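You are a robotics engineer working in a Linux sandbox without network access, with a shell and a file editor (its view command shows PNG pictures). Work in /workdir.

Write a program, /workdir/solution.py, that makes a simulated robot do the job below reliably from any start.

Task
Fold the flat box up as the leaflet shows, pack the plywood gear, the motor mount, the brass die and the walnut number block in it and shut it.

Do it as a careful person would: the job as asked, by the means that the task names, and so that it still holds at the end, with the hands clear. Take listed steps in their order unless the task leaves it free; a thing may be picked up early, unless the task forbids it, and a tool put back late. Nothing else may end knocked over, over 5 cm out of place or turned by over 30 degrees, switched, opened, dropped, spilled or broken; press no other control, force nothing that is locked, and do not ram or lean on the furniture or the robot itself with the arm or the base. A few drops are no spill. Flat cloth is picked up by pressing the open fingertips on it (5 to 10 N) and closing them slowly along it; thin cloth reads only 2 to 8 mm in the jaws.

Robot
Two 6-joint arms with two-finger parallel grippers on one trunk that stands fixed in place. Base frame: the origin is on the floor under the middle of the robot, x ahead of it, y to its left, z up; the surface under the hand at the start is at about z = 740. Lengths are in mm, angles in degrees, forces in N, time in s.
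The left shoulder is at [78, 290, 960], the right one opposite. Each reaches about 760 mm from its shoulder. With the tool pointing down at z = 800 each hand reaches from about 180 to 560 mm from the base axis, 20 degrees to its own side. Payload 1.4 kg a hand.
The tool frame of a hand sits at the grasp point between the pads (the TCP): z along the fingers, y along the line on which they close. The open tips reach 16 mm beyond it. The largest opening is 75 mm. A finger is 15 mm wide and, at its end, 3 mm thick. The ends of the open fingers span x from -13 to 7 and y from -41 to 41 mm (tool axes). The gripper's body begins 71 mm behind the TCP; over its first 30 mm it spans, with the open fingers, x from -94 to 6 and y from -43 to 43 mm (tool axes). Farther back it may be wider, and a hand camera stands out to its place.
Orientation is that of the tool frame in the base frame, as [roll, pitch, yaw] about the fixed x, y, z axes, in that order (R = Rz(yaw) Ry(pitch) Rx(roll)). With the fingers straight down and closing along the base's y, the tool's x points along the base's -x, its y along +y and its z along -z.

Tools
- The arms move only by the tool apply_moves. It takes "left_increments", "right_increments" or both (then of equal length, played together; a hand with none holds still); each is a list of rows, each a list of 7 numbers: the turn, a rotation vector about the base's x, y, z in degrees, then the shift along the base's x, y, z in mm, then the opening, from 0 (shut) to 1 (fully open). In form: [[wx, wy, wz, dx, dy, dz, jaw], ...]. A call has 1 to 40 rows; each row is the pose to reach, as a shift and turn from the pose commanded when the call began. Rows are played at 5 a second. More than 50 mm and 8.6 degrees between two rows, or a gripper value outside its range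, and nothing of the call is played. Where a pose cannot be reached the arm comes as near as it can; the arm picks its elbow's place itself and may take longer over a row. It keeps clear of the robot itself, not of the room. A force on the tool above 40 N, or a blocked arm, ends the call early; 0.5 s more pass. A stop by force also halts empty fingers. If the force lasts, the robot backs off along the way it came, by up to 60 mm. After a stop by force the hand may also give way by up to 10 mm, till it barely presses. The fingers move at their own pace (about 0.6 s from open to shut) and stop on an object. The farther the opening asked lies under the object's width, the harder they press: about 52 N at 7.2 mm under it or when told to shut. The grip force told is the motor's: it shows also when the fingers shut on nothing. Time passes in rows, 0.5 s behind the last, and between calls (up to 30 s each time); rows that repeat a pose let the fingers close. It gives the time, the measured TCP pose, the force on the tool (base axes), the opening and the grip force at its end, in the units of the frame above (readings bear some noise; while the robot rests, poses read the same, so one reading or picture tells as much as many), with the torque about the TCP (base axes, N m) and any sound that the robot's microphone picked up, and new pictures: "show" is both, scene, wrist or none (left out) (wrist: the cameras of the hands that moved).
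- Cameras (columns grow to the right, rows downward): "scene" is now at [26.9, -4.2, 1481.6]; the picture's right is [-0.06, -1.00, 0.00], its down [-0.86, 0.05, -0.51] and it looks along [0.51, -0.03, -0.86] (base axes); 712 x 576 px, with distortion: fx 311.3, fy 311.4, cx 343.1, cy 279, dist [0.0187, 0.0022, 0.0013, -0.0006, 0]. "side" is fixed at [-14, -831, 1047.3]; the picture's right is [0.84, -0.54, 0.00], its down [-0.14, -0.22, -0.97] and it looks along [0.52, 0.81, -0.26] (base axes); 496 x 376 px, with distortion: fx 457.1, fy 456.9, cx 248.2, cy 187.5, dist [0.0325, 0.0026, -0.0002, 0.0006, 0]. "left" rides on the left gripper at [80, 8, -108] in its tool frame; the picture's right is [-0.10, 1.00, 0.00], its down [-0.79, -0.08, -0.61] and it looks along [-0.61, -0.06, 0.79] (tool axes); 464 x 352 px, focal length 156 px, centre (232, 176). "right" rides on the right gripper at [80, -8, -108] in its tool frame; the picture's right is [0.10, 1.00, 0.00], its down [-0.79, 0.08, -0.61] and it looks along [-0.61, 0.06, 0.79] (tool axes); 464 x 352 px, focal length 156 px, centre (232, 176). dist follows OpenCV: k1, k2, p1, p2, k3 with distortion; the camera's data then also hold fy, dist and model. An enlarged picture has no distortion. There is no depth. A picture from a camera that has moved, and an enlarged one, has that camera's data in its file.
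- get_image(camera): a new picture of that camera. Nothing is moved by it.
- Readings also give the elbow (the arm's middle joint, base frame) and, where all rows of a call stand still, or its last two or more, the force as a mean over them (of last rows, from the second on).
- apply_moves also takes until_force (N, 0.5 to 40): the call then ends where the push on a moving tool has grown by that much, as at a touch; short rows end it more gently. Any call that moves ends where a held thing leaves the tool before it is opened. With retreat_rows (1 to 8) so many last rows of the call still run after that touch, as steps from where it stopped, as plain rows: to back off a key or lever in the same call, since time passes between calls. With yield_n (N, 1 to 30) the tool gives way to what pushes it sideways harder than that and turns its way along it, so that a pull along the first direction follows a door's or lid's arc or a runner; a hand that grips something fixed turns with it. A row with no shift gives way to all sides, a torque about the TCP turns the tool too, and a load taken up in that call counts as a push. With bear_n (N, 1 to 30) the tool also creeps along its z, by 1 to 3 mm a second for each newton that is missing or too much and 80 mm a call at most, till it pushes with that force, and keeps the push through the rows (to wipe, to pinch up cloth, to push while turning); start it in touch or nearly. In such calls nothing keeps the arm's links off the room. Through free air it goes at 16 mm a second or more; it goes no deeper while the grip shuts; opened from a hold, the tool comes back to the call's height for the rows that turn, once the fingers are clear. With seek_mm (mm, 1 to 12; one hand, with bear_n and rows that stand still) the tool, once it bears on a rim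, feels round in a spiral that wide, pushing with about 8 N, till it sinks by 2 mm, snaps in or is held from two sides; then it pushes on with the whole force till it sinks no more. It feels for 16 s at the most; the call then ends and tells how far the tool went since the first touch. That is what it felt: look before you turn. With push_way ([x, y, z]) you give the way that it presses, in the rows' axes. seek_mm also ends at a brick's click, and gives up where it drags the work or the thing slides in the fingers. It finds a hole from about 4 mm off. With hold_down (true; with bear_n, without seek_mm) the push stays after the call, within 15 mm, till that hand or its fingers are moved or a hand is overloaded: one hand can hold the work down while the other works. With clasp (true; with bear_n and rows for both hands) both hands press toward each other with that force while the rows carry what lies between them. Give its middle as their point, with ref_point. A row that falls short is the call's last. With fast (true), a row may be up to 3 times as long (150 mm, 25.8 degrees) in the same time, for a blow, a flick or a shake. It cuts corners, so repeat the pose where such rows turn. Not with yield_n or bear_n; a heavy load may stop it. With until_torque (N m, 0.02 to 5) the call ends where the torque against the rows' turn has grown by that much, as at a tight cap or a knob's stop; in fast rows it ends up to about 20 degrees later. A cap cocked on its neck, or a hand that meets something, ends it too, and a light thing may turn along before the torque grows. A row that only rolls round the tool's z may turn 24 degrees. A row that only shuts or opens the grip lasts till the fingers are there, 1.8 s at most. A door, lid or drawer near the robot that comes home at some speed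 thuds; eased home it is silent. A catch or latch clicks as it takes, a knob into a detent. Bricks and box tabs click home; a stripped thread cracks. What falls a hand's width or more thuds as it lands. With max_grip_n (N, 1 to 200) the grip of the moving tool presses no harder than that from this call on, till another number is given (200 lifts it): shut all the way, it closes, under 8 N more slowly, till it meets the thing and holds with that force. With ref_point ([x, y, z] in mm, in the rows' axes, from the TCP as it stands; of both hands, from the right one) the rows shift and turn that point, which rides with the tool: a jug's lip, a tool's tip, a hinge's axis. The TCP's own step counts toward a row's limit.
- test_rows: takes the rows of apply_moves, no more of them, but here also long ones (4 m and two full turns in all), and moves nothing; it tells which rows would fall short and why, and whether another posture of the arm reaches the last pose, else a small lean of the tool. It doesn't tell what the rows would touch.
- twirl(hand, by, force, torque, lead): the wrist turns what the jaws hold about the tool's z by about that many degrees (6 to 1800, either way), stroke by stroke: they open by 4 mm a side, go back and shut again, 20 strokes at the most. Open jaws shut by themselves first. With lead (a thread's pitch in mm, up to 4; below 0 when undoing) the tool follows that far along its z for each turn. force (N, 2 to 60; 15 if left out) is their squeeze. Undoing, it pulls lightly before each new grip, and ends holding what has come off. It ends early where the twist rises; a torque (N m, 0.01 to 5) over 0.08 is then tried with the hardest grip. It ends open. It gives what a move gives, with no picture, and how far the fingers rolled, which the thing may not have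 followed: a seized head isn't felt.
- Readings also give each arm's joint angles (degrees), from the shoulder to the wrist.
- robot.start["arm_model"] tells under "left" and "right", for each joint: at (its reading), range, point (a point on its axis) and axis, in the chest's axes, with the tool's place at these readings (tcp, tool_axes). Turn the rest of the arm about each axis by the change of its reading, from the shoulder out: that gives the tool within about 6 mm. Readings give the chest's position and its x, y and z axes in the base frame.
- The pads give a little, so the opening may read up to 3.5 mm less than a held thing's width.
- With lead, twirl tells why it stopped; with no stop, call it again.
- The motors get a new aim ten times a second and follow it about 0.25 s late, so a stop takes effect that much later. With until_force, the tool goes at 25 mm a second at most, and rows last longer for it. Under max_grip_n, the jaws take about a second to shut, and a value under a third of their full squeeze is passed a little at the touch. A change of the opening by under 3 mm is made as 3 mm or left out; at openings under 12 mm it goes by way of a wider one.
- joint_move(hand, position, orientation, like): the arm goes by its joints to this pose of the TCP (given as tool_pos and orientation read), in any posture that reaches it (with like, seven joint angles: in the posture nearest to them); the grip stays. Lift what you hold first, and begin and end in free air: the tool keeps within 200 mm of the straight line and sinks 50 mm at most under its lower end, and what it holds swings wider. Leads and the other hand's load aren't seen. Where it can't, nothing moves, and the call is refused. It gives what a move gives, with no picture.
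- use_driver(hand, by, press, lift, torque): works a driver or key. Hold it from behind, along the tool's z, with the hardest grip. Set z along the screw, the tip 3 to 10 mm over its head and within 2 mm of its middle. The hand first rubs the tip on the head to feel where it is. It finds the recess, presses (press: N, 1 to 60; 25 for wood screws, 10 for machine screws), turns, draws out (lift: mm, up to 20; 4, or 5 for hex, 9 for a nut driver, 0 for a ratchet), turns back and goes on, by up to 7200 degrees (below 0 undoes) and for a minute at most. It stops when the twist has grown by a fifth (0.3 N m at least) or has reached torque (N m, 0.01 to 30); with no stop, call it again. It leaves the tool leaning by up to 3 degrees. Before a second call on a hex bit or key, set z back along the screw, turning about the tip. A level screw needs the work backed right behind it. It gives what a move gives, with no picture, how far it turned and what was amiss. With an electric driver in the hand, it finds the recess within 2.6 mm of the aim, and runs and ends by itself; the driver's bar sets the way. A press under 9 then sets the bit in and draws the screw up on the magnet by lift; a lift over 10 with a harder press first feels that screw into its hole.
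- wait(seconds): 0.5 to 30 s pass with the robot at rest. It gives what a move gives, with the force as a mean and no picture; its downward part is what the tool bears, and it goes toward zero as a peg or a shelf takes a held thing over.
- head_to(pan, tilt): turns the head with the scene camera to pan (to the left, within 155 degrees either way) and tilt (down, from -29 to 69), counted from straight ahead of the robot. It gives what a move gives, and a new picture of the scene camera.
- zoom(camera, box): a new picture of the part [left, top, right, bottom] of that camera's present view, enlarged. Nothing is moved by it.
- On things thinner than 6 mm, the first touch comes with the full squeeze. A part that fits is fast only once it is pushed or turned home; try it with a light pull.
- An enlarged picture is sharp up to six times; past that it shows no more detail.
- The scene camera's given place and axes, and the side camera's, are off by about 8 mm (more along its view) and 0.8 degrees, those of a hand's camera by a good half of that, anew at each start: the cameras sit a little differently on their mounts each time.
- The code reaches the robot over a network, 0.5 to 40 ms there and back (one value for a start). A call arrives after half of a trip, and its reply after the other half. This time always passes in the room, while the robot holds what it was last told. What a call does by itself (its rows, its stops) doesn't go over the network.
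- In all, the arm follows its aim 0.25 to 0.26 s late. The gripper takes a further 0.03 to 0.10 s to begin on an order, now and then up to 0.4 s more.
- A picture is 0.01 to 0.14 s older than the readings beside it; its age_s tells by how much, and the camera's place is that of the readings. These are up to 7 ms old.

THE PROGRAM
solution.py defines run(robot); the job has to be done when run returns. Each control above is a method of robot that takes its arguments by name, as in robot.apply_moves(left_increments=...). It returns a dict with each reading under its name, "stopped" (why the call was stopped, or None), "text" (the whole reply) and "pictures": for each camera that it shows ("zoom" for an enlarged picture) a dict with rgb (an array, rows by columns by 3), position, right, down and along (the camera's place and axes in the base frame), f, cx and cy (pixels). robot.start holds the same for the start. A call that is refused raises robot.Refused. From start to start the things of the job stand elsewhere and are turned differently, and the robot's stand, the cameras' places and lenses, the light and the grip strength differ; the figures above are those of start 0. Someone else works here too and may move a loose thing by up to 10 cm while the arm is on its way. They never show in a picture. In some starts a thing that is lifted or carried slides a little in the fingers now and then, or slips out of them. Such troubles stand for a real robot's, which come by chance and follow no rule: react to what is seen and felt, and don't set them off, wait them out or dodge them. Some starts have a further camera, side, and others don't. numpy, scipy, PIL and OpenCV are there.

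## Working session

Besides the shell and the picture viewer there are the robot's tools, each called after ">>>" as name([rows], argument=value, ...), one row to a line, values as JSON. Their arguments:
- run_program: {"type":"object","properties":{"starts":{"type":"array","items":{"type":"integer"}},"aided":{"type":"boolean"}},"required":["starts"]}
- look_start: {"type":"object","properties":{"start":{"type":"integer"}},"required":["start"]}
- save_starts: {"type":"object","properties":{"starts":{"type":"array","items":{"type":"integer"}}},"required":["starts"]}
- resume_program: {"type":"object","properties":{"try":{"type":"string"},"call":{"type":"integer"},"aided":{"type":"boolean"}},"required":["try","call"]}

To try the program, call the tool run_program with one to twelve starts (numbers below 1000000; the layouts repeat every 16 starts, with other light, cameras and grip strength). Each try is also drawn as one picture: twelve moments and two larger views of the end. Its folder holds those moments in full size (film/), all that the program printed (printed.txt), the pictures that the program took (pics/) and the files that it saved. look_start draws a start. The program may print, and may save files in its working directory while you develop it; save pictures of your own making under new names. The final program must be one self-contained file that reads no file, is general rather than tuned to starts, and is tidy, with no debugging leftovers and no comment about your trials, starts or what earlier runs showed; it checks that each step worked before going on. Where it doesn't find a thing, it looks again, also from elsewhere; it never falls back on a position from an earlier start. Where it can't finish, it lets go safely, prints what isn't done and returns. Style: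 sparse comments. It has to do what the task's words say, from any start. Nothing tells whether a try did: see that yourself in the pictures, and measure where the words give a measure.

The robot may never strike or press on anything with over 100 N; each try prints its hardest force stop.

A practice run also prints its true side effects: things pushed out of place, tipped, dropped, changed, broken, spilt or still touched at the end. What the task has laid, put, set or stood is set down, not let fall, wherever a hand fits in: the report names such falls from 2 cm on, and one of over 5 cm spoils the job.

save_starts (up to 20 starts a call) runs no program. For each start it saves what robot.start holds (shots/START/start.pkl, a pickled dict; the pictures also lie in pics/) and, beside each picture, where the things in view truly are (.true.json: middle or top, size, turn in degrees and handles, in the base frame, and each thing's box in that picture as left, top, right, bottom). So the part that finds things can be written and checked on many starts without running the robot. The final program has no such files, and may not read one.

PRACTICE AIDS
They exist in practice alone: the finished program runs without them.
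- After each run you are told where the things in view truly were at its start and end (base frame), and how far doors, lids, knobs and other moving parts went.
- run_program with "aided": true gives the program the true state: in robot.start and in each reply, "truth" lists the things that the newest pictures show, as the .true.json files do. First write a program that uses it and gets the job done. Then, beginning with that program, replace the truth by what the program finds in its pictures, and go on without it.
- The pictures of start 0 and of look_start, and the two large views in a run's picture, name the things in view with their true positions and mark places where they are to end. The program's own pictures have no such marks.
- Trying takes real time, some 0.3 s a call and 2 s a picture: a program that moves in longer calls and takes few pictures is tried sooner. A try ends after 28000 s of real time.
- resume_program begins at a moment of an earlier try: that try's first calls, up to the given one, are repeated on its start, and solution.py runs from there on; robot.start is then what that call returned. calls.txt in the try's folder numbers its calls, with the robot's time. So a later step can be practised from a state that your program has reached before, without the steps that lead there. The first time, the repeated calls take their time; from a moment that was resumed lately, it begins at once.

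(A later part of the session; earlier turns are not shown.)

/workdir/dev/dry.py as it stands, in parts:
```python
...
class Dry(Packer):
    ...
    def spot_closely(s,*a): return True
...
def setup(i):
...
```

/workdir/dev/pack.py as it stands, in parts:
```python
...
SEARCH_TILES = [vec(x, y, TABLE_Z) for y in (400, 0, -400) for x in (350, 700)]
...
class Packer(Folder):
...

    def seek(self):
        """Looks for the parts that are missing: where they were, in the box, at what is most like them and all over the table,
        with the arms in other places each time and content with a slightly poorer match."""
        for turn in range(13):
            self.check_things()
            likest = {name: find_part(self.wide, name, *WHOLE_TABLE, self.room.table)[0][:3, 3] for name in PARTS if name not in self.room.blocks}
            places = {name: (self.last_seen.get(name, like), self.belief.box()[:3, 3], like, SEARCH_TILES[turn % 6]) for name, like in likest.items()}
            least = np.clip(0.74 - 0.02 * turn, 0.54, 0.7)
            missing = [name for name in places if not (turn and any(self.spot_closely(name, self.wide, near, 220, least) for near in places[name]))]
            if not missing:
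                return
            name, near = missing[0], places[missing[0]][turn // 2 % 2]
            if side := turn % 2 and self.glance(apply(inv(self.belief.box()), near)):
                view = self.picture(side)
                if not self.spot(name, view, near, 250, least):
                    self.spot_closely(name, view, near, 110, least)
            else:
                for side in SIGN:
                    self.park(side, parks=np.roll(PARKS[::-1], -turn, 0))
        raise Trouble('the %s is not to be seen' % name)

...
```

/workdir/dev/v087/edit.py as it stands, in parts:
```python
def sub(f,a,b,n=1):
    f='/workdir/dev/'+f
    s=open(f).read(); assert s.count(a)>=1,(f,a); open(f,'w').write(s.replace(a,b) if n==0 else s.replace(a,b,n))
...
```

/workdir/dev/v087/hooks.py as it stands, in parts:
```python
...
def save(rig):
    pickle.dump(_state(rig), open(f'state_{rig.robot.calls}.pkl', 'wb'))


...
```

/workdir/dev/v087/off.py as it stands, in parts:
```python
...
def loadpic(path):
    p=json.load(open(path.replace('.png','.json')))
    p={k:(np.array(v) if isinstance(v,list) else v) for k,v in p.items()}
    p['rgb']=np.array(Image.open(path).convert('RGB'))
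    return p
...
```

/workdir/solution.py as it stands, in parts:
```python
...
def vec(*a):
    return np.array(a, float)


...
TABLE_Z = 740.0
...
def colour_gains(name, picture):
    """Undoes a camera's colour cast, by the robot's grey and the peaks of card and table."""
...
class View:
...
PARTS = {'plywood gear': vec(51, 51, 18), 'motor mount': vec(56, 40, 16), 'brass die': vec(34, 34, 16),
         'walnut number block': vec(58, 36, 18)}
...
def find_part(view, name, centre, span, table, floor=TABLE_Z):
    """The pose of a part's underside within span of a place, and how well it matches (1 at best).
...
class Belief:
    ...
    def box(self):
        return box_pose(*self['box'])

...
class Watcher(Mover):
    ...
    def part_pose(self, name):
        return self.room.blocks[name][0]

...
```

```bash
cd /workdir/dev; export OMP_NUM_THREADS=1 OPENBLAS_NUM_THREADS=1
python3 - <<'E'
from edit import sub
sub('pack.py','''            likest = {name: find_part(self.wide, name, *WHOLE_TABLE, self.room.table)[0][:3, 3] for name in PARTS if name not in self.room.blocks}
            places = {name: (self.last_seen.get(name, like), self.belief.box()[:3, 3], like, SEARCH_TILES[turn % 6]) for name, like in likest.items()}
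            least = np.clip(0.74 - 0.02 * turn, 0.54, 0.7)
            missing = [name for name in places if not (turn and any(self.spot_closely(name, self.wide, near, 220, least) for near in places[name]))]
            if not missing:
                return
            name, near = missing[0], places[missing[0]][turn // 2 % 2]
''','''            places = {name: self.search_places(name, turn) for name in PARTS if name not in self.room.blocks}
            missing = [name for name in places
                       if not (turn and any(self.spot_closely(name, self.wide, near, 220, least) for near, least in places[name]))]
            if not missing:
                return
            name, (near, least) = missing[0], places[missing[0]][turn // 2 % 3]
''')
sub('pack.py','''    def seek(self):
        """Looks for the parts that are missing: where they were, in the box, at what is most like them and all over the table,
        with the arms in other places each time and content with a slightly poorer match."""
''','''    def search_places(self, name, turn):
        """Where to look for a part, and how well it has to match there: where it was, in the box, at what is most like it, anywhere."""
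        least = np.clip(0.74 - 0.02 * turn, 0.54, 0.7)
        likest = find_part(self.wide, name, *WHOLE_TABLE, self.room.table)[0][:3, 3]
        return [(self.last_seen.get(name, vec(600, 50, TABLE_Z)), least), (self.belief.box()[:3, 3], least),
                (likest, least + 0.08), (SEARCH_TILES[turn % len(SEARCH_TILES)], least + 0.1)]

    def seek(self):
        """Looks for the parts that are missing, with the arms in other places each time."""
''')
E
cat > j5.py <<'E'
from dry import *
d='/workdir/runs/097_start184/pics/'
class S(Dry):
    seek=Packer.seek; spot=Packer.spot; spot_closely=Packer.spot_closely; check_things=Packer.check_things
    def picture(s,n): return View0('111_scene')
    def zoomed(s,n,box):
        b=[int(x) for x in box]; s.z+=1; assert 0<=b[0]<b[2]<=712 and 0<=b[1]<b[3]<=576,b
        return View0('113_zoom' if s.z>s.after else '111_scene')
w=setup(8); w.__class__=S
g=colour_gains('scene',loadpic(d+'000_scene.png'))
def View0(f):
    v=View(loadpic(d+f+'.png'),g); v.name='scene'; return v
w.map_things=lambda v:None
for after in (0,24):
    w.z=0; w.after=after; del w.room.blocks['plywood gear']; w.last_seen.pop('plywood gear')
    t=time.time(); w.seek(); print(w.part_pose('plywood gear')[:3,3],w.z,time.time()-t)
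E
timeout 60 python3 j5.py; python3 build.py final; python3 chk.py; cp /workdir/solution.py final_v8.py
```

```text
[348. 374. 740.] 3 0.5846765041351318
[348. 374. 740.] 26 3.2796742916107178
unused ['__getitem__']
open/print ["            print('Not done: %s, because %s.' % (undone, trouble))"]
longest 156
```

>>> run_program(starts=[193,200,202,196])

```text
start 193: the program ran to its end; ended at 1230 s after 612 calls; force stops 2, the hardest at 40 N; side effects: none; picture: runs/098_start193/film.png
truly, at the start (base frame, mm): flat box middle [308.0, 12.0, 741.0], turned 148.0 degrees; plywood gear middle [253.0, 311.0, 749.0], turned 123.0 degrees; flat box inside top [307.0, 10.0, 743.0], turned 148.0 degrees; motor mount middle [359.0, 331.0, 748.0], turned 83.0 degrees; brass die middle [296.0, 526.0, 748.0], turned 19.0 degrees; walnut number block middle [382.0, 502.0, 749.0], turned 118.0 degrees; flat box back wall middle [251.0, -79.0, 741.0], turned to -0.0 degrees (shut 90.0, open 0.0); flat box right side middle [213.0, 71.0, 741.0], turned to 0.0 degrees (shut 90.0, open 0.0); carriage middle [255.0, 435.0, 754.0], turned -79.0 degrees; flat box right back ear middle [156.0, -19.0, 741.0], turned to 0.0 degrees (shut 90.0, open 0.0); flat box left side middle [403.0, -48.0, 741.0], turned to -0.0 degrees (shut 90.0, open 0.0); flat box front wall middle [365.0, 102.0, 741.0], turned to -0.0 degrees (shut 90.0, open 0.0); flat box left back ear middle [346.0, -138.0, 741.0], turned to 0.0 degrees (shut 90.0, open 0.0); flat box right front ear middle [270.0, 162.0, 741.0], turned to -0.0 degrees (shut 90.0, open 0.0); flat box wall top middle [380.0, 127.0, 741.0], turned to -0.0 degrees (shut 90.0, open 0.0); flat box lid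 middle [196.0, -166.0, 741.0], turned to -0.0 degrees (shut 90.0, open 0.0)
truly, at the end (base frame, mm): flat box middle [387.0, -54.0, 741.0], turned 173.0 degrees; plywood gear middle [351.0, -33.0, 752.0], turned -62.0 degrees; flat box inside top [387.0, -56.0, 743.0], turned 173.0 degrees; motor mount middle [424.0, -44.0, 751.0], turned -7.0 degrees; brass die middle [346.0, -91.0, 751.0], turned -136.0 degrees; walnut number block middle [406.0, -104.0, 752.0], turned -9.0 degrees; carriage middle [255.0, 435.0, 754.0], turned -79.0 degrees; flat box back wall middle [377.0, -137.0, 767.0], turned to 87.4 degrees (shut 90.0, open 0.0); flat box left back ear middle [435.0, -139.0, 767.0], turned to 90.3 degrees (shut 90.0, open 0.0); flat box right back ear middle [320.0, -125.0, 767.0], turned to 89.4 degrees (shut 90.0, open 0.0); guide rod middle [445.0, -580.0, 809.0], turned -90.0 degrees; flat box lid middle [386.0, -62.0, 795.0], turned to 90.6 degrees (shut 90.0, open 0.0); flat box left lid wing middle [467.0, -67.0, 776.0], turned to 93.3 degrees (shut 90.0, open 0.0); flat box left side middle [473.0, -65.0, 767.0], turned to 89.7 degrees (shut 90.0, open 0.0); flat box right lid wing middle [306.0, -48.0, 776.0], turned to 93.5 degrees (shut 90.0, open 0.0); lead screw middle [445.0, -635.0, 816.0], turned -90.0 degrees
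truly, parts that move: flat box back wall turns from 90 (shut) to 0 (open) degrees: -0 at the start, -0.3 to 90.5 on the way, 87.4 at the end; flat box right side turns from 90 (shut) to 0 (open) degrees: 0 at the start, 0 to 136.3 on the way, 89.8 at the end; flat box right back ear turns from 90 (shut) to 0 (open) degrees: 0 at the start, -3.6 to 151.2 on the way, 89.4 at the end; flat box left side turns from 90 (shut) to 0 (open) degrees: -0 at the start, -0 to 141.5 on the way, 89.7 at the end; flat box front wall turns from 90 (shut) to 0 (open) degrees: -0 at the start, -0.3 to 90.8 on the way, 89.6 at the end; flat box left back ear turns from 90 (shut) to 0 (open) degrees: 0 at the start, -11.3 to 162.7 on the way, 90.3 at the end; flat box right front ear turns from 90 (shut) to 0 (open) degrees: -0 at the start, -3.6 to 145.3 on the way, 89.6 at the end; flat box wall top turns from 90 (shut) to 0 (open) degrees: -0 at the start, -0 to 79.9 on the way, 79 at the end

start 200: the program ran to its end; ended at 1190 s after 586 calls; force stops 0; side effects: none; picture: runs/098_start200/film.png
truly, at the start (base frame, mm): flat box middle [261.0, 62.0, 741.0], turned -172.0 degrees; plywood gear middle [343.0, 376.0, 749.0], turned -27.0 degrees; flat box inside top [262.0, 61.0, 743.0], turned -172.0 degrees; motor mount middle [551.0, 526.0, 748.0], turned 84.0 degrees; brass die middle [356.0, 568.0, 748.0], turned -124.0 degrees; walnut number block middle [534.0, 392.0, 749.0], turned -13.0 degrees; flat box back wall middle [276.0, -44.0, 741.0], turned to -0.0 degrees (shut 90.0, open 0.0); flat box left side middle [372.0, 77.0, 741.0], turned to 0.0 degrees (shut 90.0, open 0.0); flat box left back ear middle [387.0, -28.0, 741.0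], turned to 0.0 degrees (shut 90.0, open 0.0); flat box right side middle [150.0, 47.0, 741.0], turned to -0.0 degrees (shut 90.0, open 0.0); flat box right back ear middle [165.0, -59.0, 741.0], turned to 0.0 degrees (shut 90.0, open 0.0); flat box lid middle [290.0, -145.0, 741.0], turned to 0.0 degrees (shut 90.0, open 0.0); flat box front wall middle [247.0, 169.0, 741.0], turned to -0.0 degrees (shut 90.0, open 0.0); flat box inner wall middle [239.0, 225.0, 741.0], turned to -0.0 degrees (shut 90.0, open 0.0); flat box left lid wing middle [391.0, -135.0, 741.0], turned to 0.0 degrees (shut 90.0, open 0.0); flat box wall top middle [243.0, 197.0, 741.0], turned to -0.0 degrees (shut 90.0, open 0.0)
truly, at the end (base frame, mm): flat box middle [379.0, -34.0, 741.0], turned -173.0 degrees; plywood gear middle [337.0, -19.0, 752.0], turned -123.0 degrees; flat box inside top [379.0, -35.0, 743.0], turned -173.0 degrees; motor mount middle [345.0, -78.0, 751.0], turned 5.0 degrees; brass die middle [406.0, -9.0, 751.0], turned 106.0 degrees; walnut number block middle [415.0, -72.0, 752.0], turned -85.0 degrees; guide rod middle [445.0, -530.0, 809.0], turned -90.0 degrees; flat box back wall middle [389.0, -116.0, 767.0], turned to 87.4 degrees (shut 90.0, open 0.0); flat box right back ear middle [330.0, -119.0, 767.0], turned to 89.4 degrees (shut 90.0, open 0.0); carriage middle [255.0, 485.0, 754.0], turned -79.0 degrees; lead screw middle [445.0, -585.0, 816.0], turned -90.0 degrees; flat box left back ear middle [446.0, -105.0, 767.0], turned to 89.4 degrees (shut 90.0, open 0.0); flat box wall top middle [369.0, 44.0, 793.0], turned to 78.7 degrees (shut 90.0, open 0.0); flat box lid middle [379.0, -41.0, 795.0], turned to 90.8 degrees (shut 90.0, open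 0.0); flat box front wall middle [369.0, 47.0, 767.0], turned to 89.6 degrees (shut 90.0, open 0.0); flat box left front ear middle [426.0, 51.0, 767.0], turned to 89.6 degrees (shut 90.0, open 0.0)
truly, parts that move: flat box back wall turns from 90 (shut) to 0 (open) degrees: -0 at the start, -0.3 to 90.5 on the way, 87.4 at the end; flat box left side turns from 90 (shut) to 0 (open) degrees: 0 at the start, 0 to 134.4 on the way, 88.7 at the end; flat box left back ear turns from 90 (shut) to 0 (open) degrees: 0 at the start, -1 to 150.5 on the way, 89.4 at the end; flat box right side turns from 90 (shut) to 0 (open) degrees: -0 at the start, -0 to 135 on the way, 89.5 at the end; flat box right back ear turns from 90 (shut) to 0 (open) degrees: 0 at the start, -1.5 to 153 on the way, 89.4 at the end; flat box lid turns from 90 (shut) to 0 (open) degrees: 0 at the start, -0.5 to 92 on the way, 90.8 at the end; flat box front wall turns from 90 (shut) to 0 (open) degrees: -0 at the start, -0.3 to 93 on the way, 89.6 at the end; flat box inner wall turns from 90 (shut) to 0 (open) degrees: -0 at the start, -0 to 120.8 on the way, 100.3 at the end

start 202: the program ran to its end; ended at 1175 s after 572 calls; force stops 0; side effects: none; picture: runs/098_start202/film.png
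truly, at the start (base frame, mm): flat box middle [323.0, -173.0, 741.0], turned 138.0 degrees; plywood gear middle [554.0, 11.0, 749.0], turned 29.0 degrees; flat box inside top [322.0, -174.0, 743.0], turned 138.0 degrees; motor mount middle [667.0, -63.0, 748.0], turned 62.0 degrees; brass die middle [580.0, -116.0, 748.0], turned 37.0 degrees; walnut number block middle [675.0, 75.0, 749.0], turned 173.0 degrees; flat box back wall middle [251.0, -253.0, 741.0], turned to -0.0 degrees (shut 90.0, open 0.0); flat box left back ear middle [335.0, -327.0, 741.0], turned to 0.0 degrees (shut 90.0, open 0.0); flat box left side middle [407.0, -248.0, 741.0], turned to 0.0 degrees (shut 90.0, open 0.0); flat box lid middle [183.0, -329.0, 741.0], turned to 0.0 degrees (shut 90.0, open 0.0); flat box right back ear middle [168.0, -178.0, 741.0], turned to 0.0 degrees (shut 90.0, open 0.0); flat box right side middle [239.0, -98.0, 741.0], turned to 0.0 degrees (shut 90.0, open 0.0); flat box left lid wing middle [257.0, -399.0, 741.0], turned to 0.0 degrees (shut 90.0, open 0.0); flat box front wall middle [395.0, -93.0, 741.0], turned to -0.0 degrees (shut 90.0, open 0.0); flat box left front ear middle [478.0, -168.0, 741.0], turned to -0.0 degrees (shut 90.0, open 0.0); flat box wall top middle [414.0, -71.0, 741.0], turned to -0.0 degrees (shut 90.0, open 0.0)
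truly, at the end (base frame, mm): flat box middle [412.0, -28.0, 741.0], turned 170.0 degrees; plywood gear middle [439.0, -69.0, 752.0], turned 76.0 degrees; flat box inside top [411.0, -29.0, 743.0], turned 170.0 degrees; motor mount middle [448.0, -9.0, 751.0], turned -9.0 degrees; brass die middle [376.0, -2.0, 751.0], turned 77.0 degrees; walnut number block middle [377.0, -53.0, 752.0], turned 171.0 degrees; box leaflet middle [476.0, -488.0, 873.0], turned -139.0 degrees; flat box back wall middle [398.0, -109.0, 767.0], turned to 87.4 degrees (shut 90.0, open 0.0); flat box left back ear middle [456.0, -115.0, 767.0], turned to 89.4 degrees (shut 90.0, open 0.0); carriage middle [523.0, 163.0, 754.0], turned -124.0 degrees; flat box right back ear middle [342.0, -96.0, 766.0], turned to 89.5 degrees (shut 90.0, open 0.0); flat box wall top middle [425.0, 50.0, 793.0], turned to 81.1 degrees (shut 90.0, open 0.0); flat box right front ear middle [369.0, 59.0, 766.0], turned to 89.6 degrees (shut 90.0, open 0.0); flat box lid middle [410.0, -35.0, 794.0], turned to 91.3 degrees (shut 90.0, open 0.0); flat box front wall middle [425.0, 53.0, 767.0], turned to 89.5 degrees (shut 90.0, open 0.0); flat box lid flap middle [423.0, 41.0, 775.0], turned to 88.2 degrees (shut 90.0, open 0.0)
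truly, parts that move: flat box back wall turns from 90 (shut) to 0 (open) degrees: -0 at the start, -1 to 90.5 on the way, 87.4 at the end; flat box left back ear turns from 90 (shut) to 0 (open) degrees: 0 at the start, -12.1 to 154.4 on the way, 89.4 at the end; flat box left side turns from 90 (shut) to 0 (open) degrees: 0 at the start, 0 to 141.9 on the way, 89.5 at the end; flat box lid turns from 90 (shut) to 0 (open) degrees: 0 at the start, -0.6 to 92 on the way, 91.3 at the end; flat box right back ear turns from 90 (shut) to 0 (open) degrees: 0 at the start, -4.8 to 153.4 on the way, 89.5 at the end; flat box right side turns from 90 (shut) to 0 (open) degrees: 0 at the start, 0 to 136.9 on the way, 91.2 at the end; flat box left lid wing turns from 90 (shut) to 0 (open) degrees: 0 at the start, 0 to 156.7 on the way, 93.1 at the end; flat box front wall turns from 90 (shut) to 0 (open) degrees: -0 at the start, -0.2 to 92.2 on the way, 89.5 at the end

start 196: the program ran to its end; ended at 1376 s after 697 calls; force stops 0; side effects: none; picture: runs/098_start196/film.png
truly, at the start (base frame, mm): flat box middle [263.0, -170.0, 741.0], turned 140.0 degrees; plywood gear middle [624.0, -113.0, 749.0], turned 99.0 degrees; flat box inside top [262.0, -171.0, 743.0], turned 140.0 degrees; motor mount middle [544.0, 0.0, 748.0], turned -147.0 degrees; brass die middle [555.0, -229.0, 748.0], turned -13.0 degrees; walnut number block middle [715.0, -1.0, 749.0], turned 55.0 degrees; flat box left side middle [349.0, -242.0, 741.0], turned to 0.0 degrees (shut 90.0, open 0.0); flat box right front ear middle [246.0, -16.0, 741.0], turned to -0.0 degrees (shut 90.0, open 0.0); flat box inner wall middle [368.0, -44.0, 741.0], turned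 to -0.0 degrees (shut 90.0, open 0.0); flat box left back ear middle [280.0, -324.0, 741.0], turned to 0.0 degrees (shut 90.0, open 0.0); flat box wall top middle [350.0, -66.0, 741.0], turned to -0.0 degrees (shut 90.0, open 0.0); flat box back wall middle [194.0, -252.0, 741.0], turned to -0.0 degrees (shut 90.0, open 0.0); flat box left front ear middle [418.0, -159.0, 741.0], turned to -0.0 degrees (shut 90.0, open 0.0); flat box front wall middle [332.0, -88.0, 741.0], turned to -0.0 degrees (shut 90.0, open 0.0); carriage middle [523.0, 92.0, 754.0], turned -124.0 degrees; flat box right side middle [177.0, -98.0, 741.0], turned to -0.0 degrees (shut 90.0, open 0.0)
truly, at the end (base frame, mm): flat box middle [371.0, -163.0, 741.0], turned 176.0 degrees; plywood gear middle [410.0, -133.0, 752.0], turned 128.0 degrees; flat box inside top [370.0, -164.0, 743.0], turned 176.0 degrees; motor mount middle [403.0, -202.0, 751.0], turned -93.0 degrees; brass die middle [330.0, -194.0, 751.0], turned -83.0 degrees; walnut number block middle [336.0, -134.0, 752.0], turned 86.0 degrees; flat box back wall middle [365.0, -245.0, 767.0], turned to 87.4 degrees (shut 90.0, open 0.0); flat box left back ear middle [423.0, -245.0, 767.0], turned to 89.4 degrees (shut 90.0, open 0.0); flat box right back ear middle [307.0, -237.0, 767.0], turned to 89.4 degrees (shut 90.0, open 0.0); flat box lid middle [370.0, -170.0, 794.0], turned to 91.2 degrees (shut 90.0, open 0.0); flat box left lid wing middle [452.0, -172.0, 775.0], turned to 89.8 degrees (shut 90.0, open 0.0); flat box right lid wing middle [289.0, -161.0, 775.0], turned to 91.1 degrees (shut 90.0, open 0.0); flat box left side middle [457.0, -169.0, 767.0], turned to 89.5 degrees (shut 90.0, open 0.0); flat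 box right side middle [284.0, -157.0, 767.0], turned to 89.5 degrees (shut 90.0, open 0.0); flat box wall top middle [376.0, -84.0, 793.0], turned to 78.5 degrees (shut 90.0, open 0.0); box leaflet middle [538.0, -540.0, 873.0], turned -136.0 degrees
truly, parts that move: flat box left side turns from 90 (shut) to 0 (open) degrees: 0 at the start, 0 to 142.3 on the way, 89.5 at the end; flat box right front ear turns from 90 (shut) to 0 (open) degrees: -0 at the start, -0.2 to 145.9 on the way, 89.6 at the end; flat box inner wall turns from 90 (shut) to 0 (open) degrees: -0 at the start, -0.5 to 125 on the way, 100.6 at the end; flat box left back ear turns from 90 (shut) to 0 (open) degrees: 0 at the start, -12.9 to 150.6 on the way, 89.4 at the end; flat box wall top turns from 90 (shut) to 0 (open) degrees: -0 at the start, -2.4 to 80 on the way, 78.5 at the end; flat box back wall turns from 90 (shut) to 0 (open) degrees: -0 at the start, -0.3 to 90.5 on the way, 87.4 at the end; flat box left front ear turns from 90 (shut) to 0 (open) degrees: -0 at the start, -12.7 to 146.7 on the way, 89.6 at the end; flat box front wall turns from 90 (shut) to 0 (open) degrees: -0 at the start, -1.4 to 92.6 on the way, 89.6 at the end
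```

```bash
cd /workdir/runs; for d in 098_*; do echo $d $(stat -c %y $d/pics/000_scene.png | cut -c12-19) $(stat -c %y $d/film.png | cut -c12-19) "printed: [$(cat $d/printed.txt)]"; done; ls -d 099* 2>/dev/null; cmp /workdir/solution.py /workdir/dev/final_v8.py && echo same; uptime
python3 - <<'E'
from PIL import Image
ims=[Image.open(f'/workdir/runs/098_start{n}/film.png').crop((0,600,1280,1000)).resize((960,300)) for n in (193,200,202,196)]
o=Image.new('RGB',(960,1200))
for i,m in enumerate(ims): o.paste(m,(0,300*i))
o.save('/tmp/a.png')
E
```

```text
098_start193 00:00:00 00:00:00 printed: []
098_start196 00:00:00 00:00:00 printed: []
098_start200 00:00:00 00:00:00 printed: []
098_start202 00:00:00 00:00:00 printed: []
same
 22:15:22 up 23:20,  0 users,  load average: 0.02, 0.04, 0.43
```

View /tmp/a.png

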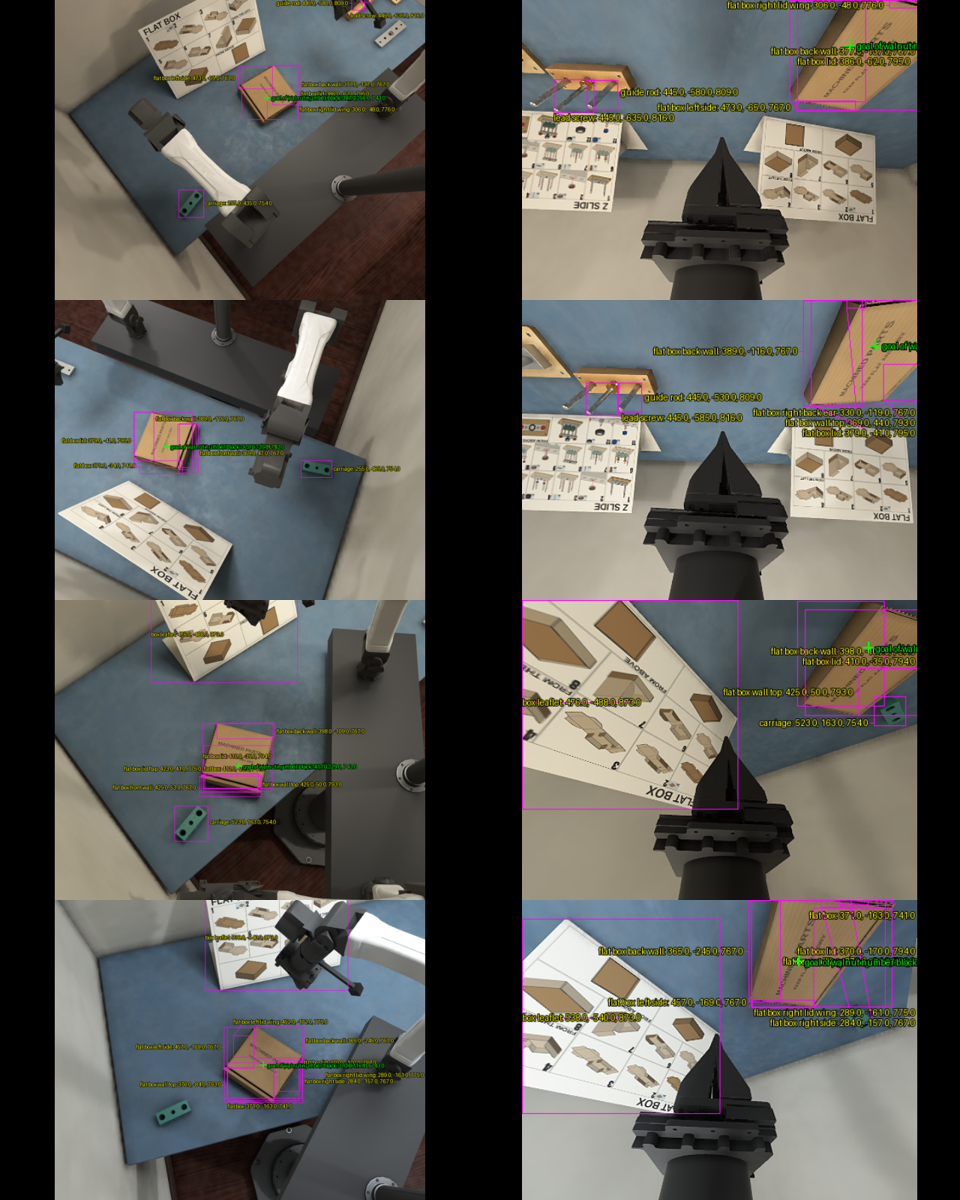

